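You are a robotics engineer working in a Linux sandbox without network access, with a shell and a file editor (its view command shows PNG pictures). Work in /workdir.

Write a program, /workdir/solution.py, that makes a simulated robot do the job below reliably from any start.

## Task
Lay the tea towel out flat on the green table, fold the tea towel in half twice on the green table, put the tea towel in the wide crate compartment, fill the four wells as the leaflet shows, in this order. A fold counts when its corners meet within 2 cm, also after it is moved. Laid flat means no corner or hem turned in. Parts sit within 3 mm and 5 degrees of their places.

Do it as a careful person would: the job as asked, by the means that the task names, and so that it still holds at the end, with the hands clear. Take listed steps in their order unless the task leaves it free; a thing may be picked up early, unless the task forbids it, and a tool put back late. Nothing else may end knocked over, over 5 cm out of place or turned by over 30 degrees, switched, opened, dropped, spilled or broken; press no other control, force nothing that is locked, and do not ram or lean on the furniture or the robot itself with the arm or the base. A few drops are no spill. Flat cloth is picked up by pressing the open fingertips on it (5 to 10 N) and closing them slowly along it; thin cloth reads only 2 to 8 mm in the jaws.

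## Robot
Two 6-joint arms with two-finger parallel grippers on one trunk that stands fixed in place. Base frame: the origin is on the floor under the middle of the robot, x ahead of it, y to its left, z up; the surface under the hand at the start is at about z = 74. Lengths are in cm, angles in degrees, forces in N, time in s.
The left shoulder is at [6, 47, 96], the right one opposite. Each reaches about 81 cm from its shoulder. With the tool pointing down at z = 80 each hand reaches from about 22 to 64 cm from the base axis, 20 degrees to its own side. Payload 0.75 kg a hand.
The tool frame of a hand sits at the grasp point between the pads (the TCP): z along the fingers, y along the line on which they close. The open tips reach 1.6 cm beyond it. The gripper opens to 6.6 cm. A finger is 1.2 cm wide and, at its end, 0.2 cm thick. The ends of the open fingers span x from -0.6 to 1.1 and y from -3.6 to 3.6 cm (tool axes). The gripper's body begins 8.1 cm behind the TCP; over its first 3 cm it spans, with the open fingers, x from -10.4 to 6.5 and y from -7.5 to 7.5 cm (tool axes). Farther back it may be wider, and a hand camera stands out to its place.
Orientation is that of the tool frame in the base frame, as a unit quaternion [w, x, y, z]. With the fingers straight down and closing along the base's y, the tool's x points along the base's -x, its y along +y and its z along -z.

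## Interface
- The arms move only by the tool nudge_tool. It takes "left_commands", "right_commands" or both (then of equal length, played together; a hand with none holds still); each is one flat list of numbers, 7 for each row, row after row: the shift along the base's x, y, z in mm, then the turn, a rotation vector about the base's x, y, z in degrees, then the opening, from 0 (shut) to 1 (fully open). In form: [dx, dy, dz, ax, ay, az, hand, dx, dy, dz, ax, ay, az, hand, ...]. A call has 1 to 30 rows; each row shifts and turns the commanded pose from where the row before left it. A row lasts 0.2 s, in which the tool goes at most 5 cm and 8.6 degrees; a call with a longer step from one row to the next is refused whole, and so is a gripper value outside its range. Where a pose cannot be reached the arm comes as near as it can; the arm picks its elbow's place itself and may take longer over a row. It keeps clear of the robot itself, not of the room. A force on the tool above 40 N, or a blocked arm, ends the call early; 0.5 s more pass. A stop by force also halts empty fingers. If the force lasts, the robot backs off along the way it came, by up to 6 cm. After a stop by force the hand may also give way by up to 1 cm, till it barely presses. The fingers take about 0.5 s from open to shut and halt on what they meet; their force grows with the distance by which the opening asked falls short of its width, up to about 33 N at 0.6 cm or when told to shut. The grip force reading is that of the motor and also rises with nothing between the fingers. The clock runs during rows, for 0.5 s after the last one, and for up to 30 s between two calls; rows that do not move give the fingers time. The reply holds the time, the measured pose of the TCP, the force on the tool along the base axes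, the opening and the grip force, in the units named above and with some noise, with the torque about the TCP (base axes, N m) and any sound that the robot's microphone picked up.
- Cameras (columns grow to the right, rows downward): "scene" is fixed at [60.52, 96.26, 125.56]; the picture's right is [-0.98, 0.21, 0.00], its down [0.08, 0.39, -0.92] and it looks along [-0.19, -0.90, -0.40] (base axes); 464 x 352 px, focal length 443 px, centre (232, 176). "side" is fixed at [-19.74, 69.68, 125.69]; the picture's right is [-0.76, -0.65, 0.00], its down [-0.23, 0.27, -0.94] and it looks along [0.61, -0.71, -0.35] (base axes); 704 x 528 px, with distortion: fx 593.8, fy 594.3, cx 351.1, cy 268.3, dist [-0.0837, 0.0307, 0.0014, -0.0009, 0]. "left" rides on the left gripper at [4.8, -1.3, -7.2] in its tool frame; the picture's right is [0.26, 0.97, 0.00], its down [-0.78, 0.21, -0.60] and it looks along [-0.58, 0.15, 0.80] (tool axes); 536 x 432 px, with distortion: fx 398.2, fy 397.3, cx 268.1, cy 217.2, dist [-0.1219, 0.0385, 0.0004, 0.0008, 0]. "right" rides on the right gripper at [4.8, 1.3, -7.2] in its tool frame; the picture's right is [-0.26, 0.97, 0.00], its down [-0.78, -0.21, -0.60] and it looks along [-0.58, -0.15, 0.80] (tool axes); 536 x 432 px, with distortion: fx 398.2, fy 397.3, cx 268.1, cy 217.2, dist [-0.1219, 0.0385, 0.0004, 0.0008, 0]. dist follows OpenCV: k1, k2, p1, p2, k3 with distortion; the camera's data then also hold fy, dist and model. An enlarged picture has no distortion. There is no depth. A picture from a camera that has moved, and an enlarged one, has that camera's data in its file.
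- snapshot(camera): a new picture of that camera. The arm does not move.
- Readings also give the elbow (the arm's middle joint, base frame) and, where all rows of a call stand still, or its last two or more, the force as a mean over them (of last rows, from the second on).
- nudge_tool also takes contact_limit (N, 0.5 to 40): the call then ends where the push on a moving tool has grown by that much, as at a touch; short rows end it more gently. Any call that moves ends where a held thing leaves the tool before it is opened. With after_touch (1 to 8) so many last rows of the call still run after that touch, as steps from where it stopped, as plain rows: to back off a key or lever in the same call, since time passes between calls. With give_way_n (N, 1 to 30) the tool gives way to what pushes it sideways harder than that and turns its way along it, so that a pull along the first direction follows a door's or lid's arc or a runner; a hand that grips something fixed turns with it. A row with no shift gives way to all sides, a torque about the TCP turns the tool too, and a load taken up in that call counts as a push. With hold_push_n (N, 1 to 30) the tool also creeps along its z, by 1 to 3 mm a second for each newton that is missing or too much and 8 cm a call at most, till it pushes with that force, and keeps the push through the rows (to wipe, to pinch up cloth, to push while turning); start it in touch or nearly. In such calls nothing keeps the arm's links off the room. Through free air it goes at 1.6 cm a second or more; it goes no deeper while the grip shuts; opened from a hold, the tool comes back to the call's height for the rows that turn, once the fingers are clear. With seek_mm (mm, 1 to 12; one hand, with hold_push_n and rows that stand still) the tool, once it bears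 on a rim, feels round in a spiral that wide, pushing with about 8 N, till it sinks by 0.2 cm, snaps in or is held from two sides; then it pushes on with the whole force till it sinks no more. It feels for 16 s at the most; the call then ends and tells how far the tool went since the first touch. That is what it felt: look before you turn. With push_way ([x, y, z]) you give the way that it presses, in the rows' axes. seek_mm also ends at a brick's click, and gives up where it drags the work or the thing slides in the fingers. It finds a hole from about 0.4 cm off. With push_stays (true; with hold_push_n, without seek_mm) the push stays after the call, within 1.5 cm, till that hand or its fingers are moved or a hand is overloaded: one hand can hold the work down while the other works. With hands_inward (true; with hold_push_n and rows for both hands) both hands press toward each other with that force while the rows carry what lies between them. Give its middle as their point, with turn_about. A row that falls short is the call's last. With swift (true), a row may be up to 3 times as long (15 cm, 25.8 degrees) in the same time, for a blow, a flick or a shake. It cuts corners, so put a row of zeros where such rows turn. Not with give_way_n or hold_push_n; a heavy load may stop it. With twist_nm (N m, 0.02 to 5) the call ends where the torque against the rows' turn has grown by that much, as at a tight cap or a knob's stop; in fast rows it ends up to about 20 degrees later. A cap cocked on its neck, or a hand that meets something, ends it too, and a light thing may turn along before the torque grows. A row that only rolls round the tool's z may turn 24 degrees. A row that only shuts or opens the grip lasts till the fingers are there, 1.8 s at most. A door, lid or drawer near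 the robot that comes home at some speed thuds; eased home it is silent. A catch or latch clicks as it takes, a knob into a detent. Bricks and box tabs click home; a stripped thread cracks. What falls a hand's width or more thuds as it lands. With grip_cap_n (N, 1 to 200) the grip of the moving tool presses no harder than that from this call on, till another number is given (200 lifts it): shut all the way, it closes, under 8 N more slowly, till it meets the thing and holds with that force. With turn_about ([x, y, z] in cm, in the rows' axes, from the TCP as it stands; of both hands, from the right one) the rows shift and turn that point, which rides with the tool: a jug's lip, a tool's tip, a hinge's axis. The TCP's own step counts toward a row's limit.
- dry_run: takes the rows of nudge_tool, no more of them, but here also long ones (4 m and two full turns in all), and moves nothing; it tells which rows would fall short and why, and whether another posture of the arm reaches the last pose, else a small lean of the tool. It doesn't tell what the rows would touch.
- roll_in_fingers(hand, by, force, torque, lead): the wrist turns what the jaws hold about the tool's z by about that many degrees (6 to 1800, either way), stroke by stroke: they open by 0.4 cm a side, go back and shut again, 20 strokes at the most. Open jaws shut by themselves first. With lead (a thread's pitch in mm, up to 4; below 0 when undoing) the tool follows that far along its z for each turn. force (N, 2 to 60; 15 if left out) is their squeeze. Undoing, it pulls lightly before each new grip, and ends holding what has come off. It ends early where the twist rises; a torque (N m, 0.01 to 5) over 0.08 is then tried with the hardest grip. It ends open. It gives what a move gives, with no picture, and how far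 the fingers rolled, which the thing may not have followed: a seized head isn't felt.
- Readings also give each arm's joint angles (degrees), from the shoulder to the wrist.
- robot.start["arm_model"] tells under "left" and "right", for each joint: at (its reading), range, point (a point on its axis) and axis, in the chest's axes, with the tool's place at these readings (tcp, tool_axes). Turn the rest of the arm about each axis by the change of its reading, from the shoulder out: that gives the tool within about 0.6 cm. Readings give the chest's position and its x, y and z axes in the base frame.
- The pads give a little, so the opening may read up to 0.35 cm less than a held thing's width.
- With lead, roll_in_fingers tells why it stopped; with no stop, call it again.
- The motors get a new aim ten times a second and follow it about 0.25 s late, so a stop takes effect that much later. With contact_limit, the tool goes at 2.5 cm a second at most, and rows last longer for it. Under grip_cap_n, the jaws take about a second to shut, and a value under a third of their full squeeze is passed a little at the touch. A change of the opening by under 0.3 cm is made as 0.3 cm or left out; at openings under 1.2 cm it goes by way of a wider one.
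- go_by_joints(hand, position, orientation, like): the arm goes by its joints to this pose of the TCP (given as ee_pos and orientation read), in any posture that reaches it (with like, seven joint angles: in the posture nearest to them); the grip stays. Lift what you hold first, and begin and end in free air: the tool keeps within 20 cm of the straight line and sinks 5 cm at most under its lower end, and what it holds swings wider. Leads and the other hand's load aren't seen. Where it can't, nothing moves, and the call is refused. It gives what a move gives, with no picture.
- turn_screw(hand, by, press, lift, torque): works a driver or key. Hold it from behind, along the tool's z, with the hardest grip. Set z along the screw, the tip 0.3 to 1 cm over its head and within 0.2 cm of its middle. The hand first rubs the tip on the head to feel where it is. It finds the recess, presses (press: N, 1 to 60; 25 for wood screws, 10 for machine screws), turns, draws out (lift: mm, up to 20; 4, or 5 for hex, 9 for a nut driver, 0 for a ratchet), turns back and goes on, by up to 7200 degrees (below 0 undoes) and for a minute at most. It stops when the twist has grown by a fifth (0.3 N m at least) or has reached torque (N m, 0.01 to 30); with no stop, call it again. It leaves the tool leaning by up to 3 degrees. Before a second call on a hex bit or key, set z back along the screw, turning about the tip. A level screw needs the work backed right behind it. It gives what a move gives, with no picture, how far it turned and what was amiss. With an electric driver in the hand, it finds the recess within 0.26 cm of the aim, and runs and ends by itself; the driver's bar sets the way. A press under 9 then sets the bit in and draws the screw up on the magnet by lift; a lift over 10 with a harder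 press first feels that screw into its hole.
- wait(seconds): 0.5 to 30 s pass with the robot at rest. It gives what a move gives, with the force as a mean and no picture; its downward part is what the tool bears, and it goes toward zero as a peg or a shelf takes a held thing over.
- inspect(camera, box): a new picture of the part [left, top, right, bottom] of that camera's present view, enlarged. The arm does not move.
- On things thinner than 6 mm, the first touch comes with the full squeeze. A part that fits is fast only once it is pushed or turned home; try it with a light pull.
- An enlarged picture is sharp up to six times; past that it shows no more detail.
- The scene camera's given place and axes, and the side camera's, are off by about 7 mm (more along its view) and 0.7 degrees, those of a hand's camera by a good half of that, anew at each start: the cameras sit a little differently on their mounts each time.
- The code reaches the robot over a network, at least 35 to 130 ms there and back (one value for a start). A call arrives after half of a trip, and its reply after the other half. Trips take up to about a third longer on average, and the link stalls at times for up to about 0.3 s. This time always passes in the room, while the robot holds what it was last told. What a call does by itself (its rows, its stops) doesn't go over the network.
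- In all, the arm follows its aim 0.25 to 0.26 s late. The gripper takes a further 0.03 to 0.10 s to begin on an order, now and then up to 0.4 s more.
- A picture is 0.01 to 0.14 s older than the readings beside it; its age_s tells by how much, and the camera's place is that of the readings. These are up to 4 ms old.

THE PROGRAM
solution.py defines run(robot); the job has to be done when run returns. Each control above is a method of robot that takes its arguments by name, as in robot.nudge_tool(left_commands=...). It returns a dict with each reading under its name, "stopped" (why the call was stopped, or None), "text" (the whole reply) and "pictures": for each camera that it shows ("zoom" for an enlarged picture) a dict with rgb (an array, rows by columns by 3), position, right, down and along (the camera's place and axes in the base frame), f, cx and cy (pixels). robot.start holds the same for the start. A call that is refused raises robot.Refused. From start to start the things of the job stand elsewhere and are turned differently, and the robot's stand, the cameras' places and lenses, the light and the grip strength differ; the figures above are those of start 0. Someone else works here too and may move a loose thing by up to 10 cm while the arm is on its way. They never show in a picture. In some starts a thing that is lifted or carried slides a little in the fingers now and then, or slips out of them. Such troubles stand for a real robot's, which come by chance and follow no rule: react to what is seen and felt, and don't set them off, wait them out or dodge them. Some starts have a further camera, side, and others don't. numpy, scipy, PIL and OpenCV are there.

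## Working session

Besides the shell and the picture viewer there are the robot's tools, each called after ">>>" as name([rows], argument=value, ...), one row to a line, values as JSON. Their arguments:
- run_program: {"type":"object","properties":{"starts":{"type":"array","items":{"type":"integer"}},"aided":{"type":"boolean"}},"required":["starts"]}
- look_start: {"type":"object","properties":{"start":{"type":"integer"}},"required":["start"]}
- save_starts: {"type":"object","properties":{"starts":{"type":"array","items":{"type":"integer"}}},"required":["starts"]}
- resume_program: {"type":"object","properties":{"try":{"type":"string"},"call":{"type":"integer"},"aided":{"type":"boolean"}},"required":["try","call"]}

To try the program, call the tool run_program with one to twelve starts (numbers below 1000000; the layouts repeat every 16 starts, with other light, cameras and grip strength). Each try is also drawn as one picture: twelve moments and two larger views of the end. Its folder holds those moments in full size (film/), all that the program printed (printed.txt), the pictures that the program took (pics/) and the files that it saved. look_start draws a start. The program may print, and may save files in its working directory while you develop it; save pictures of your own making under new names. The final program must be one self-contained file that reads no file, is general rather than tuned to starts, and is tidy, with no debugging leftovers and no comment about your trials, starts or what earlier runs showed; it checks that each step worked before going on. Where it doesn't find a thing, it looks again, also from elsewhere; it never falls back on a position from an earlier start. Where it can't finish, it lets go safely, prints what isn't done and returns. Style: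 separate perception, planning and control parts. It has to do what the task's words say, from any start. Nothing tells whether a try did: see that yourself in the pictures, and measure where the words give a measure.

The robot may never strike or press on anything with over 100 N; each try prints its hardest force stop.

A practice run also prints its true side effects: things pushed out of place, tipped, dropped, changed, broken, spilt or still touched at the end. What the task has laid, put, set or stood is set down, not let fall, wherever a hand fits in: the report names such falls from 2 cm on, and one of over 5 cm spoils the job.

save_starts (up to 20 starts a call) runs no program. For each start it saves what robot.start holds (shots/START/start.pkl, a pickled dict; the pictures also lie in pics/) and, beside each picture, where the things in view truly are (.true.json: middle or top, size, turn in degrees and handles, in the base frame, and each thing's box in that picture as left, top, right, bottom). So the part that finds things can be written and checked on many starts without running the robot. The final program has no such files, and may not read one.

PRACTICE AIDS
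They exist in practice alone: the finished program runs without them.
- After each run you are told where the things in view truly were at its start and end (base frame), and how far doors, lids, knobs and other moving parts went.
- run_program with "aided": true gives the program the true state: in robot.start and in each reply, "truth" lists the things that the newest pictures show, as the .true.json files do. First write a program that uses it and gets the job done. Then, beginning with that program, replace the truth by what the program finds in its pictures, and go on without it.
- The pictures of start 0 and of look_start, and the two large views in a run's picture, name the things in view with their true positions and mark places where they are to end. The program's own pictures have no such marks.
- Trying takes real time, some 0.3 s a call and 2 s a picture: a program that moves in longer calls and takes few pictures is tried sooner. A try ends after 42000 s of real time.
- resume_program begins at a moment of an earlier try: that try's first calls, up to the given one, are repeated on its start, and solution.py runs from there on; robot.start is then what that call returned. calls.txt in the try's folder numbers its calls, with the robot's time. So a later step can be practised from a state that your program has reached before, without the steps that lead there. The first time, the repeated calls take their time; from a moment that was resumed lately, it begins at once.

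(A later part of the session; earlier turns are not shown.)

```bash
cd /workdir; head -c 29000 src/h_job.py
```

```text
# ======================================================================================
# The job
# ======================================================================================

class Scene:
    """What is known of the things on the table, and the looks that keep it up to date."""

    def __init__(self, rig):
        self.rig = rig
        self.crate = self.leaflet = self.layout = self.towel = self.towel_centre = None
        self.places = {}
        self.confirmed = set()

    def blocks(self, but=None):
        things = [(CRATE, self.crate), (LEAFLET, self.leaflet), *self.places.items()]
        return [STAND] + [block_of(solid, pose) for solid, pose in things if pose is not None and solid is not but]

    def note(self, item, pose):
        self.places[item] = pose
        self.confirmed.discard(item)
        self.rig.blocks = self.blocks()

    def place_of(self, item):
        if self.places[item] is None:
            self.find_item(item)
        return self.places[item]

    def look(self, spots, distance):
        """A picture from each hand that is given a spot to look at."""
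        self.rig.travel(plan_looks(self.rig.arms, spots, distance, self.rig.blocks), {h: JAW_SPAN for h in spots})
        return [self.rig.look(h) for h in spots]

    def look_at(self, spot, distance):
        return self.look({"left" if spot[1] > 0 else "right": spot}, distance)

    def look_around(self):
        return [view for x, y in ((32, 34), (58, 32), (58, 10), (32, 10))
                for view in self.look({"left": (x, y), "right": (x, y - 40)}, 44)]

    def survey(self):
        """Look over the table, calibrate the arms on the pictures, and find everything."""
        rig, views = self.rig, []
        for poses in survey_poses():
            rig.travel(poses, {h: JAW_SPAN for h in HANDS})
            views += [rig.look(h) for h in HANDS]
        if calibrate_by_features(rig.arms, Matches(views)) < 0.5:
            raise Failure("the hand cameras' pictures do not fit together")
        for hand in HANDS:
            rig.resync(hand)
        top = TopView(views, (15, -90), (92, 62), 0.3)
        self.crate = find_crate(views, top)
        self.leaflet = find_leaflet(views, top, self.crate)
        self.layout = Layout(find_near_edge(top), find_left_edge(top), self.crate)
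        for item in ITEMS:
            self.note(item, self.spot_item(item, views))
        self.towel_centre = self.outline(views[:12]).centre

    def spot_item(self, item, views):
        return item.find(views, [block_of(CRATE, self.crate), block_of(LEAFLET, self.leaflet)], (53, -11), (36, 74), 0.25)

    def find_item(self, item, near=None):
        """Look for an item around a place, and failing that everywhere."""
        before, pose = self.places[item], None
        self.note(item, None)
        if near is not None:
            views = self.look_at(near, 34) + self.look_at(near + [0, 5, 0], 42)
            pose = item.find(views, self.blocks(), near, 18, 0.45)
        pose = pose or self.spot_item(item, self.look_around())
        if pose is None:
            raise Failure(f"the {item.name} is not in sight")
        self.note(item, pose)
        if before and norm(pose.p - before.p) < 0.8:
            self.confirmed.add(item)

    def outline(self, views):
        low, high = np.array([self.layout.near_edge + 0.8, -50]), np.array([78, self.layout.left_edge - 1.5])
        return Towel(views, low, high, self.blocks())

    def see_towel(self, views):
        """The towel's outline from these views, and from more where they miss some of it."""
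        try:
            towel = self.outline(views)
        except Failure:
            views = self.look_around()
            towel = self.outline(views)
        for distance in (36, 44, 30):
            if towel.unseen() is not None:
                views = views + self.look_at(towel.unseen(), distance)
                towel = self.outline(views)
        self.towel, self.towel_centre = towel, towel.centre
        return towel

    def see_heap(self):
        return self.see_towel(self.look({h: self.towel_centre + [0, 4 * SIDE[h]] for h in HANDS}, 42))

    def see_spread(self, *xs):
        """The towel where it has been laid, from above both its ends."""
        rounds = [{h: (x + self.layout.shift, self.layout.towel_y + 19 * SIDE[h]) for h in HANDS} for x in xs]
        return self.see_towel([view for spots in rounds for view in self.look(spots, 34)])


class TowelWork:
    """Flattens the towel, folds it twice and lays it in the crate."""

    # Where along x and how high the hands are, row by row, while they cast the towel flat.
    CAST = [(59.9, 29.6), (55.5, 27.6), (51.9, 24.4), (48.9, 20.7), (45.9, 17.0), (42.9, 14.3)]
    RELEASE_HEIGHT = 2.4
    OVERHANG = 3.3
    LANDING = 0.7

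    def __init__(self, rig, scene):
        self.rig, self.scene, self.arms = rig, scene, rig.arms

    # ---- laying it flat

    def flatten(self):
        """Hang the towel by a hem and lay it out, till it is seen to lie flat."""
        towel = self.scene.see_heap()
        for attempt in range(8):
            if towel.measures(TOWEL_LENGTH, TOWEL_WIDTH, 1.5):
                return
            try:
                hem, pull = self.choose_hem(towel)
                if pull.any():
                    self.pull_nearer(towel, pull)
                    towel = self.scene.see_heap()
                else:
                    self.lay_out(self.take_long_hem(hem, 3.4 + 0.3 * (attempt // 2)))
                    towel = self.scene.see_spread(56, 33)
            except Failure:
                self.rig.set_down_cloth()
                towel = self.scene.see_heap()
        raise Failure("the towel does not lie flat")

    def choose_hem(self, towel):
        options = []
        for likeness, hem in towel.hems():
            pull = plan_pull(self.arms, towel, hem, self.scene.layout.near_edge)
            farness = sum(corner.p[0] for corner in hem.corners.values()) * hem.long
            options.append((norm(pull) / 25 + farness / 50 - likeness - 1.5 * hem.long, (hem, pull)))
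        return cheapest(options, "take the towel by a hem")

    def pull_nearer(self, towel, pull):
        hand, poses = plan_towel_slide(self.arms, towel, pull)
        self.rig.skid(hand, poses, 4.5, 6, 7)
        self.scene.towel_centre = towel.centre + (poses[-1].p - poses[0].p)[:2]

    def pinch(self, pinches, thickness=0.08):
        self.rig.pinch(pinches)
        if not self.rig.holds(pinches, thickness):
            raise Failure("a pinch missed the towel")
        return pinches

    def take_long_hem(self, hem, depth):
        """Get both hands onto the corners of a long hem, starting from this hem."""
        pinches = self.pinch(plan_hem_pinches(self.arms, hem, depth, self.rig.blocks))
        insets = sum(pinch.inset[0] for pinch in pinches.values())
        if hem.long:
            return Sheet(pinches, min(hem.length + 0.5, TOWEL_LENGTH) - insets, 90)
        self.trail(Sheet(pinches, min(hem.length, TOWEL_WIDTH) - 1.2 - insets, 180))
        pinches["right"] = self.take_trailing_corner()
        return Sheet(pinches, TOWEL_LENGTH - 0.1 - pinches["left"].inset[1] - pinches["right"].inset[0], 90)

    def trail(self, sheet):
        """Hang the towel by a short hem and trail the other onto the table; the left hand keeps its corner."""
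        rig, (x, y) = self.rig, self.scene.layout.hanging
        rig.carry(sheet.pinches, sheet.hoisted(rig.tips(), x, y, 45.5), 18, calm=True)
        rig.carry(sheet.pinches, [sheet.at(x, y + 7, 40), sheet.at(x, y + 17, 28)], 14, calm=True)
        rig.jaws({"right": JAW_SPAN})
        left, right = (sheet.pinches[h] for h in HANDS)
        rig.move({"left": [left.carried(np.array([x - 12, y + 22, 97])), left.carried(np.array([x - 12, y + 28, 94]))],
                  "right": [right.carried(np.array([x + 11, y + 5, 106])), self.trailing_view(34)]}, 20, by_joints=True)

    def trailing_view(self, distance):
        return viewing_pose("right", at_height(self.scene.layout.hanging + [-8, 3], TABLE_Z), distance, tool_axes(45))

    def take_trailing_corner(self):
        for attempt in range(3):
            p, short_hem, long_hem = self.scene.outline([self.rig.look("right")]).outermost(-135)
            pinch = cheapest(corner_pinches(self.arms["right"], Corner(p, long_hem, short_hem), 90, 1.0,
                                            3.4 + 0.4 * attempt, self.rig.blocks), "pinch the towel's corner")
            self.rig.pinch({"right": pinch})
            if self.rig.holds(HANDS):
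                return pinch
            self.rig.jaws({"right": JAW_SPAN})
            self.rig.move({"right": self.trailing_view(36)}, 20, by_joints=True)
        raise Failure("a pinch missed the towel")

    def lay_out(self, sheet):
        """Hang the towel by a long hem, cast its free hem onto the table and lay the rest toward the robot."""
        rig, shift, y = self.rig, self.scene.layout.shift, self.scene.layout.towel_y
        rig.carry(sheet.pinches, sheet.hoisted(rig.tips(), 53.5 + shift, y, 31.8) + [sheet.at(64.5 + shift, y, 30.6)],
                  16, calm=True)
        rig.carry(sheet.pinches, [sheet.at(x + shift, y, height) for x, height in self.CAST])
        rig.carry(sheet.pinches, [sheet.at(31.2 + shift, y, self.RELEASE_HEIGHT + 0.8),
                                  sheet.at(30.2 + shift, y, self.RELEASE_HEIGHT)], 12)
        rig.let_go(sheet.pinches)

    # ---- folding

    def fold_lengthwise(self):
        """Lift the towel by its middle line, so that its halves hang together, and lay it down."""
        rig, flat, x, y = self.rig, self.scene.towel.quad, 28 + self.scene.layout.shift, self.scene.layout.towel_y
        pinches = self.pinch({h: plan_crease_pinch(self.arms[h], flat, rig.blocks) for h in HANDS})
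        sheet = Sheet(pinches, norm(pinches["left"].spot - pinches["right"].spot), 90)
        rig.carry(pinches, sheet.hoisted(rig.tips(), *flat.centre, 17.5) + [sheet.at(x, y, 17.5)], 12, calm=True)
        rig.carry(pinches, [sheet.at(x + ahead, y, height) for ahead, height in
                            ((2, 15.5), (7, 13), (11, 10.3), (19, 2.6), (20.5, 1.2))], 13)
        rig.let_go(pinches, rise=7)
        strip = self.scene.see_spread(42)
        if not strip.measures(TOWEL_LENGTH, TOWEL_WIDTH / 2, 2.6):
            raise Failure("the first fold is not even")

    def slide_over_edge(self, strip, length):
        """Slide the strip till its left end overhangs the table; returns its corners and the edge's y."""
        x, edge = self.scene.layout.lane_x, self.scene.layout.left_edge
        for _ in range(4):
            start = strip.ends["right"] + strip.leftward * (length - 6)
            goal = np.array([x, edge + self.OVERHANG - 6])
            self.rig.skid("left", plan_skid(self.arms["left"], start, goal, (heading(strip.leftward) - 180, -90),
                                            TABLE_Z + 0.4), 5, 6)
            views = self.scene.look({"left": (x, edge - 3), "right": (x, edge - 37)}, 32)
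            edge = find_left_edge(TopView(views[:1], (x - 16, edge - 6), (x + 16, edge + 6), 0.1))
            strip = self.scene.see_towel(views).quad
            if abs((strip.ends["right"] + strip.leftward * length)[1] - edge - self.OVERHANG) < 1.0:
                return strip, edge
        raise Failure("the towel cannot be slid over the table's edge")

    def take_overhang(self, strip, length, edge):
        """Take both layers of the overhanging end by their faces; returns how deep they are in the jaws."""
        rig = self.rig
        reach = (edge + 0.5 - strip.ends["right"][1]) / strip.leftward[1]
        hand = EndFold(self.arms["left"], strip.ends["right"], strip.leftward, reach)
        rig.travel({"left": hand.at(7, 13, -78)}, {"left": 6.2}, ease=False)
        rig.move({"left": [hand.at(7, -0.3, -78), hand.at(1, -0.3, -78)]}, 12)
        rig.settle(["left"], 0.2, 2)
        rig.move({"left": hand.at(0, -0.3, -78)}, 6)
        rig.jaws({"left": 0.0}, 6, {"left": hand.at(0, 0.3, -78)}, grip_cap_n=200)
        rig.play({"left": [rig.goal["left"]] * 2})
        if not rig.holds(["left"]):
            raise Failure("the jaws missed the towel's end")
        draw = np.clip(8 - strip.ends["right"][1], 0, 15)
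        rig.move({"left": [hand.at(draw * 0.3, 4, -70), hand.at(draw, 12, -55)]}, 10, by_joints=True)
        return length - reach

    def fold_across(self):
        """Lay the strip's left end onto its right end."""
        rig, strip = self.rig, self.scene.towel.quad
        length = float(np.clip(strip.lengths.mean(), 44.8, 46.0))
        strip, edge = self.slide_over_edge(strip, length)
        depth = self.take_overhang(strip, length, edge)
        lying = self.scene.outline(self.scene.look({"right": (self.scene.layout.lane_x, max(10, edge - 37))}, 32))
        end = (lying.outermost(-135).p + lying.outermost(-45).p) / 2
        rig.travel({"right": HOME["right"]}, ease=False)
        hand = EndFold(self.arms["left"], end, unit(rig.tips()["left"][:2] - end), depth + self.LANDING)
        rig.move({"left": [hand.at(*step) for step in ((28, 13.5, -25), (20, 16, -5), (11, 12.8, 15), (4, 7.5, 27))]},
                 11, by_joints=True)
        rig.move({"left": [hand.at(0.3, 3.5, 35), hand.at(-0.2, 1.0, 35)]}, 7, by_joints=True)
        rig.jaws({"left": 1.6}, 3, {"left": hand.at(0.2, 1.4, 35)})
        rig.move({"left": [hand.at(-depth - 1, 1.6, 25), hand.at(-depth - 3, 6, 10)]}, 7, ease=False)
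        self.see_packet("left", end + hand.way * TOWEL_LENGTH / 4)

    def see_packet(self, hand, spot):
        packet = self.scene.see_towel(self.scene.look({hand: spot}, 36))
        if not packet.measures(TOWEL_LENGTH / 2, TOWEL_WIDTH / 2, 3.0):
            raise Failure("the second fold is not even")
        return packet.quad

    # ---- into the crate

    def take_packet(self, packet):
        """Slide the folded towel to the right hand, which pinches all four layers of its open end."""
        rig, goal = self.rig, self.scene.layout.packet
        yaws = heading(packet.leftward) - 145, -55
        rig.skid("left", plan_skid(self.arms["left"], packet.centre, goal, yaws, TABLE_Z + 0.6), 6, 5)
        rig.travel({"left": HOME["left"]}, ease=False)
        for attempt in range(3):
            packet = self.see_packet("right", goal - [0, 3])
            turn = wrap(heading(self.scene.crate.R[:, 0]) + 180 - heading(packet.leftward))
            pinch = plan_packet_pinch(self.arms["right"], packet, 4.0 + 0.4 * attempt, turn, rig.blocks)
            rig.pinch({"right": pinch})
            if rig.holds(["right"], 0.55) or attempt == 2:
                return {"right": pinch}
            rig.let_go({"right": pinch})

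    def pack(self):
        """Hang the folded towel from its open end and trail it into the crate's wide compartment."""
        rig, crate = self.rig, self.scene.crate
        pinches = self.take_packet(self.scene.towel.quad)
        pinch, start = pinches["right"], rig.tips()["right"][:2]
        hang, end = TOWEL_LENGTH / 2 - pinch.inset[1], 11.6 - pinch.inset[1]

        def over(x):
            return (crate.p + crate.R @ at_height(COMPARTMENT + [x, 0], 0.0))[:2]

        def at(xy, height, share=1.0):
            return {"right": (at_height(xy, CRATE_FLOOR_Z + height), pinch.goal * share)}

        rig.carry(pinches, [at(start + [0, 2], 8, 0), at(start + [0, 8], hang + 2, 0), at(start + [0, 6], hang + 6, 0.1),
                            at((start + over(-15)) / 2, hang + 6, 0.5), at(over(-10), hang + 6), at(over(-11), hang + 2)],
                  12, calm=True)
        rig.carry(pinches, [at(over(-7), hang - 1.5), at(over(end - 4.6), 8), at(over(end), 3.5), at(over(end), 1.2)], 8)
        rig.let_go(pinches, 3, 10)
        views = self.scene.look({"right": over(-4)}, 36) + self.scene.look({"right": over(6)}, 36)
        self.scene.crate = refit_crate(views, crate, 1.0)
        inside, on_walls = towel_in_crate(views, self.scene.crate)
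        if not 250 < inside < 430 or on_walls > 3:
            raise Failure("the towel does not lie folded inside the compartment")


class ItemWork:
    """Moves the four items: out of the towel's way, and later into their wells."""

    WELL_DEPTH = TABLE_Z + CRATE_SIZE[2] - CRATE_FLOOR_Z

    def __init__(self, rig, scene):
        self.rig, self.scene = rig, scene

    def plan(self, hand, item, goals, for_well=False):
        return plan_move(self.rig.arms[hand], item, self.scene.place_of(item), goals, self.scene.blocks(item), for_well)

    # ---- one move

    def pick(self, hand, item, grip):
        """Take an item after a last look at it; returns the pose that it had."""
        rig, pose = self.rig, self.scene.place_of(item)
        tool = moved_by(pose, grip.tool)
        hover = 2.5 + ((tip_of(tool) - pose.p - item.points @ pose.R.T) @ tool.R[:, 2]).max()
        rig.travel(dict(HOME, **{hand: drawn_back(tool, min(hover, 7.0))}), {hand: jaw_width(grip)})
        views = [rig.look(hand)]
        seen = item.fit(views, pose, 1.0)
        if item.agreement(views, seen) > 0.55 and item.coloured(views, seen)[0] > 100:
            pose = Pose(seen.p, pose.R if item.round and standing(pose) else seen.R)
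        elif item not in self.scene.confirmed:
            raise Failure(f"the {item.name} is not where it was")
        tool = moved_by(pose, grip.tool)
        rig.move({hand: drawn_back(tool, hover - 1.8)}, 8)
        rig.settle([hand], 0.12, 2)
        if not (rig.move({hand: tool}, 8) and rig.grip(hand, grip.width)):
            raise Failure(f"the jaws missed the {item.name}")
        return pose

    def bring(self, hand, grip, poses, speed, **options):
        """Move a held item through tool poses."""
        if not (self.rig.move({hand: poses}, speed, **options) and self.rig.holds([hand], grip.width - 0.7)):
            raise Failure("an item was lost or caught on its way")

    def carry(self, hand, item, grip, start, goal):
        path = plan_carry(self.rig.arms[hand], item, grip, start, goal, self.scene.blocks(item))
        if path is None:
            raise Failure(f"there is no free way for the {item.name}")
        self.bring(hand, grip, path[0], 8, ease=False)
        self.bring(hand, grip, path[1:], 16, by_joints=True)

    def stand(self, hand, grip, goal):
        self.bring(hand, grip, raised(moved_by(goal, grip.tool), 0.05), 7)

    def insert(self, hand, grip, goal):
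        """Lower the held item into its well, feeling for the well if it lands on the rim."""
        rig, tool, depth = self.rig, moved_by(goal, grip.tool), self.WELL_DEPTH

        def height():
            return rig.pose(hand).p[2] - tool.p[2]

        self.bring(hand, grip, raised(tool, depth + 0.6), 8)
        rig.settle([hand], 0.07, 3)
        self.bring(hand, grip, raised(tool, depth - 1.0), 4)
        if height() > depth - 0.65:
            self.bring(hand, grip, raised(tool, depth), 4)
            rig.feel_for_hole(hand)
            tool = Pose(at_height(rig.pose(hand).p, tool.p[2]), tool.R)
        if height() < depth - 0.65:
            self.bring(hand, grip, tool, 5)
        if height() > 1.0:
            raise Failure("an item does not go into its well")

    def put_back(self, hand, item, grip, start):
        rig, tool = self.rig, moved_by(start, grip.tool)
        z = max(rig.target(hand).p[2], tool.p[2] + 6.5)
        way = [Pose(at_height(pose.p, z), pose.R) for pose in (rig.target(hand), tool)]
        with contextlib.suppress(Failure):
            self.bring(hand, grip, way + [tool], 10, by_joints=True)

    def transfer(self, hand, item, grip, goal, set_down, play):
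        """Take an item to a goal and open the jaws by that play; False if it had to be looked for again."""
        rig, start, done = self.rig, None, False
        try:
            start = self.pick(hand, item, grip)
            self.carry(hand, item, grip, start, goal)
            set_down(hand, grip, goal)
            done = True
        except Failure:
            if start and rig.holds([hand], grip.width - 0.7):
                self.put_back(hand, item, grip, start)
        near = tip_of(rig.target(hand))
        if rig.width[hand] < 0.1:
            rig.jaws({hand: min(JAW_SPAN, grip.width + play)}, 3)
        rig.back_off(hand, item.hold + 3.0)
        if done:
            self.scene.note(item, goal)
        else:
            self.scene.find_item(item, near)
        return done

    def shift(self, item, spots, clearings):
        """Stand an item on the first spot that a hand can take it to; a lying one may go by way of a clearing."""
        pose, arms = self.scene.place_of(item), self.rig.arms
        options = [(hand, standing_at(item, spot)) for spot in spots for hand in HANDS]
        if not standing(pose):
            options += [(hand, standing_at(item, spot)) for spot in clearings for hand in HANDS]
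            options += [(hand, lying_at(item, spot, pose, arms[hand].shoulder)) for spot in clearings for hand in HANDS]
        for hand, goals in options:
            plan = self.plan(hand, item, goals)
            if plan:
                self.transfer(hand, item, *plan, self.stand, 2.0)
                return
        if standing(pose):
            raise Failure(f"there is no way to move the {item.name}")
        hand = "left" if pose.p[1] > 0 else "right"
        poses = plan_drag(arms[hand], pose, self.scene.layout.clearings[0], self.scene.blocks(item))
        self.rig.skid(hand, poses, 1.5, 4)
        self.scene.find_item(item, tip_of(poses[-1]))

    # ---- the steps

    def clear_table(self):
        """Put the items where the towel will not touch them."""
        layout, shoulder = self.scene.layout, self.rig.arms["left"].shoulder
        for _ in range(14):
            places = {item: self.scene.place_of(item) for item in ITEMS}
            in_way = [item for item, pose in places.items() if layout.room_from_towel(pose.p) < 2.8]
            if not in_way:
                return
            item = min(in_way, key=lambda item: norm(places[item].p - shoulder - [50, 0, 0]))
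            others = [pose.p for other, pose in places.items() if other is not item]
            places = layout.parking_places(shoulder, others)
            self.shift(item, places[:200:20], places[:60:20])
        raise Failure("the items cannot be put out of the towel's way")

    def look_into_well(self, item, distance):
        well = at_height(seated_in(item, self.scene.crate)[0].p, TABLE_Z + CRATE_SIZE[2])
        self.rig.travel({"right": viewing_pose("right", well, distance, tool_axes(90))}, {"right": JAW_SPAN})
        return self.rig.look("right")

    def see_well(self, item):
        """Find the empty wells exactly, from just above this item's."""
        scene = self.scene
        for distance in (20, 26, 32):
            view = self.look_into_well(item, distance)
            crate, share = align_wells(view, scene.crate, ITEMS[ITEMS.index(item):])
            if share > 0.4:
                scene.crate = crate
                return
            scene.crate = refit_crate([view], CRATE.resting(scene.crate.p, heading(scene.crate.R[:, 0])), 2.0)
        raise Failure(f"the well for the {item.name} is not in sight")

    def fill_well(self, item):
        """Bring an item within the right hand's reach and seat it in its well."""
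        scene = self.scene

        def plan():
            return standing(scene.place_of(item)) and self.plan("right", item, seated_in(item, scene.crate), True)

        for _ in range(12):
            if plan():
                self.see_well(item)
            found = plan()
            if not found:
                self.shift(item, scene.layout.handovers, scene.layout.clearings)
            elif self.transfer("right", item, *found, self.insert, 1.0):
                if shows_seated(self.look_into_well(item, 26), item, scene.place_of(item)):
                    return
                scene.find_item(item)
        raise Failure(f"the {item.name} does not go into its well")


def run(robot):
    rig = Rig(robot)
    scene = Scene(rig)
    towel, items = TowelWork(rig, scene), ItemWork(rig, scene)
    steps = [("find the things", scene.survey), ("make room for the towel", items.clear_table),
             ("lay the towel flat", towel.flatten), ("fold it", towel.fold_lengthwise),
             ("fold it again", towel.fold_across), ("put it in the crate", towel.pack)]
    steps += [(f"put the {item.name} in its well", partial(items.fill_well, item)) for item in ITEMS]
    for done, (_, step) in enumerate(steps):
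        try:
            step()
        except (Failure, robot.Refused) as trouble:
            print(f"Stopped: {trouble}. Not done: {', '.join(name for name, _ in steps[done:])}.")
            break
    with contextlib.suppress(Failure, robot.Refused):
        rig.set_down_cloth()
        rig.travel(HOME, ease=False)
```

```bash
cd /workdir/dev; cat log1.py v20.py last.py devkit.py; cat st.py; cat tools.py
```

```text
# ---- logging for practice
job = run
def number(): return int(os.getcwd().split('start')[-1].split('_')[0])
TAP = None
NAMES = dict(zip(ITEMS, ('candle tin', 'wax melt bar', 'blue matchbox', 'small oil bottle')))
def say(*a): TAP.say(*a)
def fresh():
    TAP.snapshot(camera='scene'); return TAP.truth
def tw(tag, side=False):
    if side and 'side' in TAP.start['pictures']: TAP.snapshot(camera='side')
    T = fresh().get('tea towel')
    if T: say(tag, 'open', T['lies_open'], 'top', T['top_z'], T['own_corners'])
def ti(item, tag, pose=None):
    T = TAP.truth.get(NAMES[item])
    if T: say(tag, item.name, T['centre'], 'yaw', T['yaw'], 'tilt', T['tilt'], '' if pose is None else 'est err %s dyaw %.0f up %.0f' % (pose.p - T['centre'], wrap(heading(pose.R[:, 0]) - T['yaw'], 180), pose.R[2, 2]))
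def hook(cls, name, before=None, after=None):
    f = getattr(cls, name)
    def g(self, *a, **k):
        if before: before(self, *a)
        r = f(self, *a, **k)
        if after: after(self, r, *a)
        return r
    setattr(cls, name, g)
def fhook(name, after):
    f = globals()[name]
    def g(*a, **k):
        r = f(*a, **k); after(r, *a); return r
    globals()[name] = g
def fail(self, *a):
    Exception.__init__(self, *a); say('FAILURE', *a, [f.name for f in traceback.extract_stack()[-8:-1] if f.name != 'g'])
Failure.__init__ = fail
def rep(g, hands, tag):
    for h in hands:
        a, b = g.pose(h), g.target(h); say(tag, h[0], 'tip', tip_of(a), 'err', tip_of(a) - tip_of(b), 'op', g.opening(h), 'F', g.force(h))
def surveyed(s, r):
    pickle.dump({h: a.errors for h, a in s.rig.arms.items()}, open('cal.pkl', 'wb'))
    say('crate', s.crate.p, heading(s.crate.R[:, 0]), 'leaflet', s.leaflet.p, 'edges', s.layout.near_edge, s.layout.left_edge)
    for it in ITEMS: ti(it, 'found', s.places[it]) if s.places[it] else say('NOT FOUND', it.name)
hook(Scene, 'survey', after=surveyed)
hook(Scene, 'find_item', after=lambda s, r, it, *a: (fresh(), ti(it, 'refound', s.places[it])))
def seen(s, t, *a):
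    say('seen', t.quad.corners.round(1).tolist(), 'L', t.quad.lengths, 'W', t.quad.widths, 'rag %.1f area %.0f' % (t.raggedness(), t.area)); tw('is', True)
hook(Scene, 'see_towel', after=seen)
for cls, names in ((TowelWork, ('flatten', 'fold_lengthwise', 'fold_across', 'pack')), (ItemWork, ('clear_table', 'fill_well'))):
    for n in names: hook(cls, n, lambda s, *a, n=n: say('STAGE', n, *[x.name for x in a]), lambda s, r, *a, n=n: say('DONE', n, *[x.name for x in a]))
hook(TowelWork, 'choose_hem', after=lambda s, r, t: say('hem', [r[0].corners[h].p for h in HANDS], r[0].length, 'pull', r[1]))
hook(Rig, 'pinch', lambda g, P, *a: say('pinch', [(h[0], k.spot, round(k.yaw), k.pitch, k.inset) for h, k in P.items()]), lambda g, r, P, *a: (rep(g, P, 'pinched'), [g.look(h) for h in P], tw('pinched')))
hook(Rig, 'let_go', lambda g, P, *a: (rep(g, P, 'held'), tw('held')))
hook(TowelWork, 'trail', after=lambda s, r, *a: tw('trailed', True))
hook(TowelWork, 'take_overhang', after=lambda s, r, *a: (say('depth', r), rep(s.rig, ['left'], 'drawn'), tw('drawn', True)))
hook(TowelWork, 'pack', after=lambda s, r: tw('packed', True))
fhook('towel_in_crate', lambda r, *a: (say('in crate', r), tw('crate', True)))
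fhook('align_wells', lambda r, v, c, i: say('wells', r[0].p, heading(r[0].R[:, 0]), 'share %.2f' % r[1]))
fhook('shows_seated', lambda r, v, it, p: (fresh(), say('seated?', r), ti(it, 'final')))
hook(ItemWork, 'pick', after=lambda s, r, h, it, grip: (ti(it, 'picked', r), rep(s.rig, [h], 'grip')))
hook(ItemWork, 'insert', after=lambda s, r, h, *a: (rep(s.rig, [h], 'down'), s.rig.look(h)))
hook(Rig, 'feel_for_hole', lambda g, h: rep(g, [h], 'RIM'), lambda g, r, h: (rep(g, [h], 'felt'), say(g.reading['text'][:200].replace('\n', ' | '))))
def settled(g, r, hands, tol=0, *a):
    if tol == 0.07:
        g.look('right'); rep(g, hands, 'over well'); it = g.item; fresh(); ti(it, 'hover')
hook(Rig, 'settle', after=settled)
hook(ItemWork, 'transfer', lambda s, h, it, *a: setattr(s.rig, 'item', it), lambda s, r, h, it, g, goal, *a: ti(it, 'put %s' % r, goal) if fresh() else 0)
def go_on(name):
    f = getattr(TowelWork, name)
    def g(self):
        if getattr(self, 'broken', False): return
        try: f(self)
        except Failure:
            self.broken = True; say('TOWEL GIVEN UP in', name); self.rig.set_down_cloth()
    setattr(TowelWork, name, g)
def main(robot):
    global TAP
    TAP = robot; variant(number()); job(robot)
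def variant(n):
    TowelWork.RELEASE_HEIGHT = (2.0, 2.4, 3.2)[n % 3]; say('variant release', TowelWork.RELEASE_HEIGHT)
    for name in ('flatten', 'fold_lengthwise', 'fold_across', 'pack'): go_on(name)
run = practice


# ---- development only
import pickle, time, os, sys, traceback
np.set_printoptions(precision=2, suppress=True, linewidth=200)
T0 = time.time(); np.set_printoptions(legacy='1.25')
class Tap:
    def __init__(s, robot):
        s.robot = robot; s.start = robot.start; s.Refused = robot.Refused; s.log = [('start', {}, robot.start)]
        s.truth = {t['name']: t for t in robot.start.get('truth', [])}; s.out = open('dev.txt', 'w'); s.t = robot.start.get('t', 0); s.n = 0
    def say(s, *a):
        print('[%d %.0fs %.0fr]' % (s.n, s.t, time.time() - T0), *a, file=s.out, flush=True)
    def __getattr__(s, name):
        def call(**kw):
            r = getattr(s.robot, name)(**kw); s.n += 1
            s.log.append((name, kw, r)); s.t = r.get('t', s.t)
            for t in r.get('truth', []): s.truth[t['name']] = t
            odd = [(k + ': ' + str(r[k]))[:130] for k in r if not k.startswith(('left_', 'right_', 'chest', 'left joints', 'right joints', 'stops so', 'stopped in')) and k not in ('t', 'text', 'pictures', 'truth', 'taken', 'head pan, tilt') and r[k] is not None]
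            if odd and name != 'inspect': s.say('NOTE', name, odd)
            return r
        return call
    def save(s):
        pickle.dump(s.log, open('log.pkl', 'wb'))
def report(g, tag=''):
    for h in HANDS:
        a, b = g.pose(h), g.target(h)
        g.robot.say(tag, h[0], a.p, 'err', a.p - b.p, turn_vector(a.R @ b.R.T).round(1), 'F', g.force(h), 'op', g.opening(h), g.reading[h + '_finger_force'])
def practice(robot):
    tap = Tap(robot)
    try:
        main(tap)
    except Exception:
        print(traceback.format_exc()[-250:]); tap.say(traceback.format_exc())
    tap.save()
import sys,re
run,stage,pat=sys.argv[1:4]
for s in sys.argv[4:]:
    on=False; print('==',s)
    for l in open(f'/workdir/runs/{run}_start{s}/dev.txt'):
        if ' STAGE ' in l: on=bool(re.search(stage,l))
        if on and re.search(pat,l):
            l=re.sub(r' \d+s \d+r\]',']',l.strip()); l=l.replace('array(','').replace('])',']').replace("'",''); l=re.sub(r', 74\.[12]\]',']',l); l=re.sub(r'(\d\.\d)\d+',r'\1',l) if ' op ' not in l and 'err' not in l else l
            print(re.sub(r'[ ,]+',' ',l).replace('[ ','[').replace(' ]',']')[:210])
import pickle,json,glob,numpy as np,cv2
from PIL import Image
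from scipy.spatial.transform import Rotation as Rot
def truth(s):
    seen={}
    for f in sorted(glob.glob(f'/workdir/shots/{s%16}/pics/*.true.json')):
        for t in json.load(open(f))['things']: seen[t['name']]=t
    return seen
def start(s): return pickle.load(open(f'/workdir/shots/{s}/start.pkl','rb'))
def camR(p): return np.array([p['right'],p['down'],p['along']]).T
def proj(p,X,R=None,c=None):
    R=camR(p) if R is None else R; c=p['position'] if c is None else c
    Y=(np.asarray(X,float)-c)@R; x=Y[...,0]/Y[...,2]; y=Y[...,1]/Y[...,2]
    k1,k2,p1,p2,k3=p.get('dist',[0]*5); r2=x*x+y*y; k=1+k1*r2+k2*r2*r2
    return np.stack([p['f']*(x*k+2*p1*x*y+p2*(r2+2*x*x))+p['cx'],p.get('fy',p['f'])*(y*k+p1*(r2+2*y*y)+2*p2*x*y)+p['cy']],-1)
def shape(t):
    a,b,h=np.array(t['size'])/2; n=t['name']
    th=np.linspace(0,2*np.pi,48)
    if n=='candle tin': P=[(a*np.cos(u),a*np.sin(u),z) for u in th for z in(-h,h)]
    elif 'bottle' in n: P=[(r*np.cos(u),r*np.sin(u),z) for u in th for r,z in((a,-h),(a,1.0),(1.0,h))]
    else: P=[(x,y,z) for x in(-a,a) for y in(-b,b) for z in(-h,h)]
    return Rot.from_euler('z',t['yaw'],degrees=True).apply(P)+t['centre']
def sheet(ims,cols,out,scale=1):
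    ims=[np.asarray(Image.open(i).convert('RGB')) if isinstance(i,str) else i for i in ims]
    ims=[np.dstack([i]*3) if i.ndim==2 else i for i in ims]
    if scale!=1: ims=[cv2.resize(i,None,fx=scale,fy=scale,interpolation=cv2.INTER_AREA if scale<1 else cv2.INTER_CUBIC) for i in ims]
    h=max(i.shape[0] for i in ims); w=max(i.shape[1] for i in ims)
    W=np.zeros((h*((len(ims)+cols-1)//cols),w*cols,3),np.uint8)
    for k,i in enumerate(ims): W[(k//cols)*h:(k//cols)*h+i.shape[0],(k%cols)*w:(k%cols)*w+i.shape[1]]=i
    Image.fromarray(W).save('/workdir/view/'+out)
np.set_printoptions(precision=2,suppress=True,linewidth=220)
def load(run,core,cal=None):
    """views of a run, with the call number and the truth of the moment"""
    import os
    L=pickle.load(open(f'/workdir/runs/{run}/log.pkl','rb')); st=L[0][2]
    s=int(run.split('start')[1].split('_')[0])
    if 'arm_model' not in st: st=start(s%16)
    arms={h:core.Arm(h,st) for h in core.HANDS}
    f=f'/workdir/runs/{run}/cal.pkl'
    if not os.path.exists(f): f=f'/workdir/runs/005_start{s}/cal.pkl'
    for h,e in (cal or pickle.load(open(f,'rb'))).items(): arms[h].errors=e
    out=[]; last=L[0][2]; T={}
    for i,(n,kw,r) in enumerate(L):
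        if 'left_ee_pos' in r: last=r
        T=dict(T,**{t['name']:t for t in r.get('truth',[])})
        if n=='snapshot' and kw['camera'] in core.HANDS:
            h=kw['camera']; v=core.View(r['pictures'][h],arms[h],np.array(last[h+'_joint angles'])[core.Arm.JOINTS],last[h+'_opening']); v.n=i; v.truth=T; out.append(v)
    return arms,out
def rect(v,z,x0,x1,y0,y1,res=.2):
    X,Y=np.meshgrid(np.arange(x1,x0,-res),np.arange(y1,y0,-res),indexing='ij')
    u=v.project(np.dstack([X,Y,np.full_like(X,z)])).astype(np.float32)
    return cv2.remap(v.rgb,u[...,0],u[...,1],cv2.INTER_LINEAR)
```

```bash
cd /workdir; ls runs | grep 020; ls runs/020_start96; head -50 runs/020_start101/dev.txt | cut -c1-220
```

```text
020_start100
020_start101
020_start102
020_start104
020_start105
020_start106
020_start107
020_start109
020_start110
020_start96
020_start97
020_start98
cal.pkl
calls.txt
dev.txt
film
film.png
log.pkl
pics
printed.txt
solution.py
[0 0s 0r] variant release 3.2
[30 29s 113r] crate [ 42.76 -34.19  75.8 ] -0.21221161521805434 leaflet [ 74.39 -38.89  87.8 ] edges 20.7 55.79999999999856
[30 29s 113r] found candle tin [59.0, 48.4, 76.8] yaw -82.0 tilt 0 est err [ 1.12 -0.08  0.  ] dyaw 77 up 1
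[30 29s 113r] found wax melt bar [28.0, 35.3, 77.7] yaw -161.0 tilt 0 est err [0.85 0.18 0.05] dyaw -5 up 1
[30 29s 113r] found matchbox [40.6, 21.9, 76.8] yaw -156.0 tilt 0 est err [0.84 0.08 0.  ] dyaw -1 up 1
[30 29s 113r] found oil bottle [34.4, 40.6, 77.8] yaw -174.0 tilt 0 est err [ 0.87 -0.01  0.  ] dyaw -6 up 1
[30 29s 113r] STAGE clear_table
[38 49s 169r] picked oil bottle [34.4, 40.8, 77.8] yaw -174.0 tilt 0 est err [ 1.05 -0.2   0.  ] dyaw -6 up 1
[38 49s 169r] grip l tip [35.46 40.67 76.5 ] err [ 0.    0.08 -0.02] op 3.11 F [ 6.1 -0.4  1. ]
[44 57s 193r] put True oil bottle [53.0, 43.9, 77.8] yaw -158.0 tilt 0 est err [ 1.  -0.1  0. ] dyaw -7 up 1
[52 69s 229r] picked wax melt bar [27.9, 35.5, 77.8] yaw -161.0 tilt 0 est err [ 1.15 -0.25 -0.05] dyaw -0 up 1
[52 69s 229r] grip l tip [28.91 35.34 77.64] err [-0.14  0.09 -0.08] op 1.75 F [ 1.1 -0.4  1.7]
[58 79s 262r] put True wax melt bar [59.6, 40.0, 77.7] yaw 165.0 tilt 0 est err [ 0.9  -0.2   0.05] dyaw 0 up 1
[64 90s 293r] picked matchbox [40.6, 21.8, 76.8] yaw -155.0 tilt 0 est err [0.92 0.03 0.  ] dyaw -1 up 1
[64 90s 293r] grip l tip [41.66 21.61 76.79] err [ 0.14 -0.22  0.17] op 1.44 F [-4.7  1.7  2.7]
[70 100s 329r] put True matchbox [65.8, 45.5, 76.8] yaw -180.0 tilt 0 est err [ 1.2 -0.2  0. ] dyaw 0 up 1
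[70 100s 329r] DONE clear_table
[70 100s 329r] STAGE flatten
[73 104s 340r] seen [[51.2, -6.2], [71.2, 9.5], [54.0, 31.4], [33.8, 16.2]] L [27.89 28.34] W [25.35 25.27] rag 12.7 area 403
[75 104s 344r] is open 0.28 top 80.9 [[38.0, 18.8, 74.1], [46.6, 19.0, 74.1], [59.8, 20.1, 76.7], [50.5, -5.8, 74.1]]
[75 104s 344r] hem [array([63.03, 19.87]), array([51.16, -5.7 ])] 30.0 pull [0. 0.]
[75 104s 344r] pinch [('l', array([60.8 , 17.31]), -41, 12, array([2.4, 2.4])), ('r', array([50.74, -1.67]), 39, 15, array([2.2, 3.4]))]
[82 117s 403r] pinched l tip [60.83 17.56 76.7 ] err [-0.1   0.1  -0.13] op 0.17 F [-0.2  1.6 -4.4]
[82 117s 403r] pinched r tip [51.15 -1.5  77.46] err [0.28 0.33 0.6 ] op 0.21 F [ 2.8  1.1 -3.1]
[85 117s 410r] pinched open 0.27 top 80.7 [[38.0, 18.8, 74.1], [46.6, 19.0, 74.1], [58.9, 18.7, 78.5], [49.5, -3.4, 77.4]]
[91 135s 566r] trailed open 0.43 top 95.6 [[58.4, 3.7, 74.1], [34.6, -16.3, 74.1], [30.7, 16.5, 95.6], [36.8, 6.9, 75.4]]
[92 135s 568r] pinch [('r', array([ 37.91, -13.83]), 110, 0, array([3.35, 4.6 ]))]
[98 152s 675r] pinched r tip [ 37.59 -13.58  76.63] err [-0.13  0.32 -0.07] op 0.24 F [-0.5  0.9 -5.1]
[100 152s 680r] pinched open 0.4 top 95.7 [[58.3, 2.6, 74.1], [37.5, -14.6, 76.6], [30.6, 16.6, 95.7], [36.8, 6.7, 75.4]]
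[103 161s 765r] held l tip [30.36 31.49 77.19] err [ 0.16  0.11 -0.01] op 0.17 F [1.4 0.  2.9]
[103 161s 765r] held r tip [30.02 -7.55 77.32] err [-0.18  0.41  0.12] op 0.24 F [ 5.8  7.6 -3. ]
[104 161s 767r] held open 0.92 top 79.0 [[56.9, -12.2, 74.1], [29.9, -8.6, 77.3], [28.7, 30.8, 79.0], [57.5, 33.2, 74.3]]
[112 172s 795r] seen [[27.1, -9.5], [57.6, -12.2], [58.9, 33.1], [27.6, 34.2]] L [45.32 43.74] W [30.63 31.23] rag 1.4 area 1380
[114 172s 799r] is open 0.95 top 75.8 [[57.0, -12.2, 74.1], [26.4, -9.6, 74.1], [27.4, 33.9, 74.2], [57.6, 33.1, 74.3]]
[114 172s 799r] DONE flatten
[114 172s 799r] STAGE fold_lengthwise
[114 172s 799r] pinch [('l', array([40.25, 30.91]), -91, 0, array([0., 0.])), ('r', array([39.08, -9.2 ]), 89, 0, array([0., 0.]))]
[121 186s 873r] pinched l tip [42.5  30.73 76.65] err [-0.35 -0.12 -0.05] op 0.24 F [ 2.8 -0.9 -5.4]
[121 186s 873r] pinched r tip [41.41 -9.6  76.46] err [-0.26 -0.34 -0.24] op 0.24 F [-0.1  0.2 -4.1]
[124 186s 879r] pinched open 0.9 top 78.2 [[54.6, -12.3, 74.1], [27.4, -10.8, 74.1], [28.3, 34.8, 74.1], [55.2, 33.1, 74.3]]
[126 193s 981r] held l tip [48.5  31.45 75.41] err [ 0.   -0.32  0.21] op 0.24 F [-8.9  3.1  1.8]
[126 193s 981r] held r tip [48.51 -8.19 75.39] err [0.01 0.17 0.19] op 0.24 F [-12.3 -10.1   2.1]
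[127 193s 985r] held open 0.49 top 76.9 [[34.9, -10.9, 74.1], [34.4, -10.3, 74.1], [33.9, 35.1, 74.1], [35.2, 34.6, 74.3]]
[134 204s 1069r] seen [[35.1, -10.9], [51.0, -9.8], [50.3, 34.2], [34.3, 35.4]] L [43.95 46.28] W [15.98 16.04] rag 1.7 area 742
[136 204s 1074r] is open 0.5 top 76.2 [[34.8, -10.9, 74.1], [34.4, -10.3, 74.1], [33.7, 35.1, 74.1], [35.1, 34.6, 74.1]]
[136 204s 1074r] DONE fold_lengthwise
[136 204s 1074r] STAGE fold_across
[146 223s 1239r] seen [[30.3, 12.4], [46.4, 12.5], [45.8, 54.5], [29.6, 54.2]] L [41.91 41.83] W [16.17 16.21] rag 1.0 area 689
[148 223s 1243r] is open 0.5 top 76.4 [[30.0, 12.4, 74.1], [29.6, 13.0, 74.1], [29.0, 58.4, 73.4], [30.3, 58.0, 73.7]]
[160 244s 1331r] seen [[30.3, 13.7], [46.5, 13.9], [45.7, 54.5], [29.6, 54.2]] L [40.63 40.53] W [16.21 16.05] rag 0.9 area 668
```

```bash
cd /workdir/dev; python3 st.py 020 'fold_|pack' '\] is |held|drawn|FAIL|pinched [lr]|crate|depth' 96 97 98 100 | cut -c1-150
```

```text
== 96
[165] pinched l tip [42.5 20.9 76.49] err [-0.22 0.21 -0.21] op 1.01 F [3.5 -4.5 -4.7]
[165] pinched r tip [42. -19.55 76.33] err [-0.49 -0.1 -0.37] op 0.21 F [2.1 0.9 -5.5]
[170] held l tip [48.4 21.73 75.19] err [-0.1 -0.07 -0.01] op 1.01 F [-8.2 6. 2.]
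[170] held r tip [48.36 -18.34 75.26] err [-0.14 -0. 0.06] op 0.21 F [-10.1 -5.7 2.8]
[171] held open 0.5 top 76.6 [[34.8 -20.6] [34.7 -19.5] [36.2 25.5 75.3] [36.3 23.6]]
[180] is open 0.5 top 75.6 [[34.8 -20.6] [34.7 -19.5] [36.2 25.5 75.4] [36.4 23.7]]
[190] is open 0.5 top 75.5 [[30.6 2.5] [30.5 3.6] [32.1 48.8 74.6] [31.6 47.5 73.1]]
[197] depth 1.9
[197] drawn l tip [37.85 51.37 85.92] err [0.03 -0.13 -0.08] op 0.29 F [6.6 2.8 -4.1]
[199] drawn open 0.4 top 87.2 [[30.4 12.4] [30.4 13.5] [34.7 55.9 83.5] [36.5 54.2 81.8]]
[212] is open 0.2 top 76.5 [[30.4 12.4] [30.2 13.4] [32.5 12.1 74.4] [32.6 13.6 76.2]]
[222] is open 0.2 top 76.5 [[34.6 -8.7] [34.4 -7.7] [36.7 -8.9 74.4] [36.8 -7.5 76.2]]
[227] pinched r tip [41.49 -4.91 76.82] err [-0.2 0.19 0.04] op 0.78 F [2.8 2.8 -4.8]
[232] held r tip [48.94 -40.72 75.71] err [-0.19 -0.03 0.01] op 0.34 F [-1.2 0.7 4.4]
[233] held open 0.3 top 78.7 [[29.4 -14.5] [30.9 -16.8] [52.2 -43.4 74.6] [48.8 -44.2 77.9]]
[239] in crate [241.9 10.0]
[241] crate open 0.3 top 78.6 [[29.4 -14.5] [30.9 -16.8] [51.8 -45.9 74.6] [49.9 -46.1 77.5]]
[241] FAILURE the towel does not lie folded inside the compartment [practice main run pack]
== 97
[159] pinched l tip [42.44 17.67 76.46] err [-0.32 0.23 -0.24] op 0.23 F [2.5 -2.3 -4.8]
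[159] pinched r tip [42.05 -22.57 76.51] err [-0.3 -0.16 -0.19] op 0.21 F [3.1 1.1 -5.1]
[164] held l tip [48.6 16.96 75.33] err [0.1 0.03 0.13] op 0.23 F [-8.5 5.9 1.8]
[164] held r tip [48.57 -22.68 75.41] err [0.07 0.25 0.21] op 0.21 F [-7.3 -4.1 2.9]
[165] held open 0.4 top 77.2 [[35.5 -26.0 75.7] [36.2 -25.7] [35.6 19.6] [34.6 19.5 74.3]]
[174] is open 0.5 top 76.0 [[35.4 -26.0 75.7] [36.2 -25.7] [35.6 19.5] [34.5 19.5 74.4]]
[184] is open 0.5 top 75.9 [[30.5 -1.9 75.7] [31.3 -1.7] [31.3 42.1 71.9] [30.2 42.9 72.7]]
[191] depth 2.2
[191] drawn l tip [38.02 51.23 86.06] err [-0.08 -0.07 0.06] op 0.23 F [2.8 0.6 -5.1]
[193] drawn open 0.4 top 87.7 [[30.5 12.5 75.7] [31.3 12.7] [35.4 54.7 83.1] [33.8 55.2 83.6]]
[206] is open 0.2 top 76.9 [[30.4 12.7 75.5] [31.2 12.9] [32.0 13.2 75.8] [31.1 13.0 75.0]]
[217] is open 0.2 top 76.9 [[33.1 -9.0 75.5] [33.9 -8.8] [34.7 -8.5 75.8] [33.8 -8.7 75.0]]
[222] pinched r tip [41.37 -5.32 76.8] err [-0. 0.13 0.02] op 0.97 F [1.2 0.9 -5.7]
[227] held r tip [49.25 -45.75 75.78] err [-0.06 -0.04 0.08] op 0.9 F [-0.1 -0.8 3.3]
[228] held open 0.2 top 81.3 [[45.9 -33.5 74.7] [40.2 -32.4 74.5] [49.0 -51.8 77.0] [43.4 -40.1 74.6]]
[234] in crate [193.8 9.9]
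[236] crate open 0.2 top 81.0 [[45.9 -33.5 74.7] [40.2 -32.4 74.5] [49.2 -51.9 74.9] [43.5 -40.1 74.6]]
[236] FAILURE the towel does not lie folded inside the compartment [practice main run pack]
== 98
[184] pinched l tip [42.84 29.47 76.33] err [-0.46 0.1 -0.37] op 0.23 F [3.7 -2.1 -5.2]
[184] pinched r tip [42.22 -9.71 76.42] err [-0.16 -0.37 -0.28] op 0.23 F [2.8 4.3 -5.4]
[189] held l tip [48.29 30.99 75.09] err [-0.21 -0.03 -0.11] op 0.23 F [-9. 2.1 3.3]
[189] held r tip [48.32 -7.46 75.21] err [-0.18 0.23 0.01] op 0.23 F [-13.6 -11.6 2.6]
[190] held open 0.4 top 76.9 [[35.0 -9.9] [34.7 -9.0] [36.6 35.8] [36.9 32.5 74.5]]
[199] is open 0.4 top 76.5 [[35.0 -9.9] [34.8 -9.0] [36.0 35.1] [36.6 32.5 74.3]]
[212] is open 0.4 top 76.5 [[37.3 12.0] [36.9 12.9] [29.7 56.5 73.1] [30.6 54.0 74.3]]
[226] is open 0.4 top 76.5 [[36.9 12.5] [36.5 13.3] [30.3 56.5 72.7] [31.1 54.5 74.3]]
[233] depth 2.1
[233] drawn l tip [37.38 56.34 85.97] err [-0.16 0.04 -0.03] op 0.2 F [5.5 5.2 -4.6]
[235] drawn open 0.4 top 86.6 [[36.4 13.8] [36.0 14.9] [33.6 58.6 81.5] [29.6 56.2 75.6]]
[250] is open 0.3 top 76.9 [[36.4 13.7] [36.0 14.7] [37.3 17.6 75.6] [30.3 31.5]]
[250] FAILURE the second fold is not even [practice main run fold_across see_packet]
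== 100
[173] pinched l tip [41.69 23.92 76.3] err [-0.16 0.17 -0.4] op 0.24 F [5.2 -3.4 -4.3]
[173] pinched r tip [42.46 -16.26 76.34] err [-0.21 -0.12 -0.36] op 0.26 F [2.9 2.1 -4.9]
[178] held l tip [48.59 21.87 75.2] err [0.09 -0.21 0.] op 0.24 F [-7.6 3.6 1.9]
[178] held r tip [48.68 -17.91 75.36] err [0.18 -0.09 0.16] op 0.26 F [-8.6 -5.3 3.5]
[179] held open 0.4 top 76.8 [[35.6 -21.5] [34.9 -20.3] [35.2 24.2] [37.1 22.4]]
[188] is open 0.4 top 75.8 [[35.5 -21.5] [34.9 -20.3] [35.1 24.1] [37.1 22.4]]
[201] is open 0.5 top 75.9 [[30.6 3.1] [30.0 4.3] [30.5 48.2 72.9] [32.7 46.9 73.5]]
[208] depth 2.0
[208] drawn l tip [37.53 51.15 85.8] err [-0.06 -0.08 -0.2] op 0.28 F [5.4 3.3 -4.1]
[210] drawn open 0.4 top 87.4 [[30.5 12.0] [29.9 13.2] [34.6 55.7 82.3] [36.2 53.6 82.2]]
[223] is open 0.2 top 77.0 [[30.4 12.0] [29.6 13.3 74.5] [31.8 11.7 74.7] [32.9 14.3 77.0]]
[233] is open 0.2 top 77.0 [[33.4 -9.2] [32.6 -8.0 74.5] [34.9 -9.5 74.7] [36.0 -6.9 77.0]]
[238] pinched r tip [41.49 -5.35 77.11] err [0.22 0.1 0.33] op 1.02 F [4.8 4.1 -4.7]
[243] held r tip [50.11 -40.28 75.69] err [0.15 -0.09 -0.01] op 0.2 F [0.9 0.7 3.8]
[244] held open 0.2 top 79.8 [[33.7 -24.5] [36.7 -18.8] [41.9 -36.4 74.6] [48.1 -44.4 76.3]]
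[250] in crate [198.4 9.8]
[252] crate open 0.3 top 79.8 [[33.7 -24.5] [36.7 -18.8] [41.8 -36.4 74.6] [47.3 -45.1 76.4]]
[252] FAILURE the towel does not lie folded inside the compartment [practice main run pack]
```

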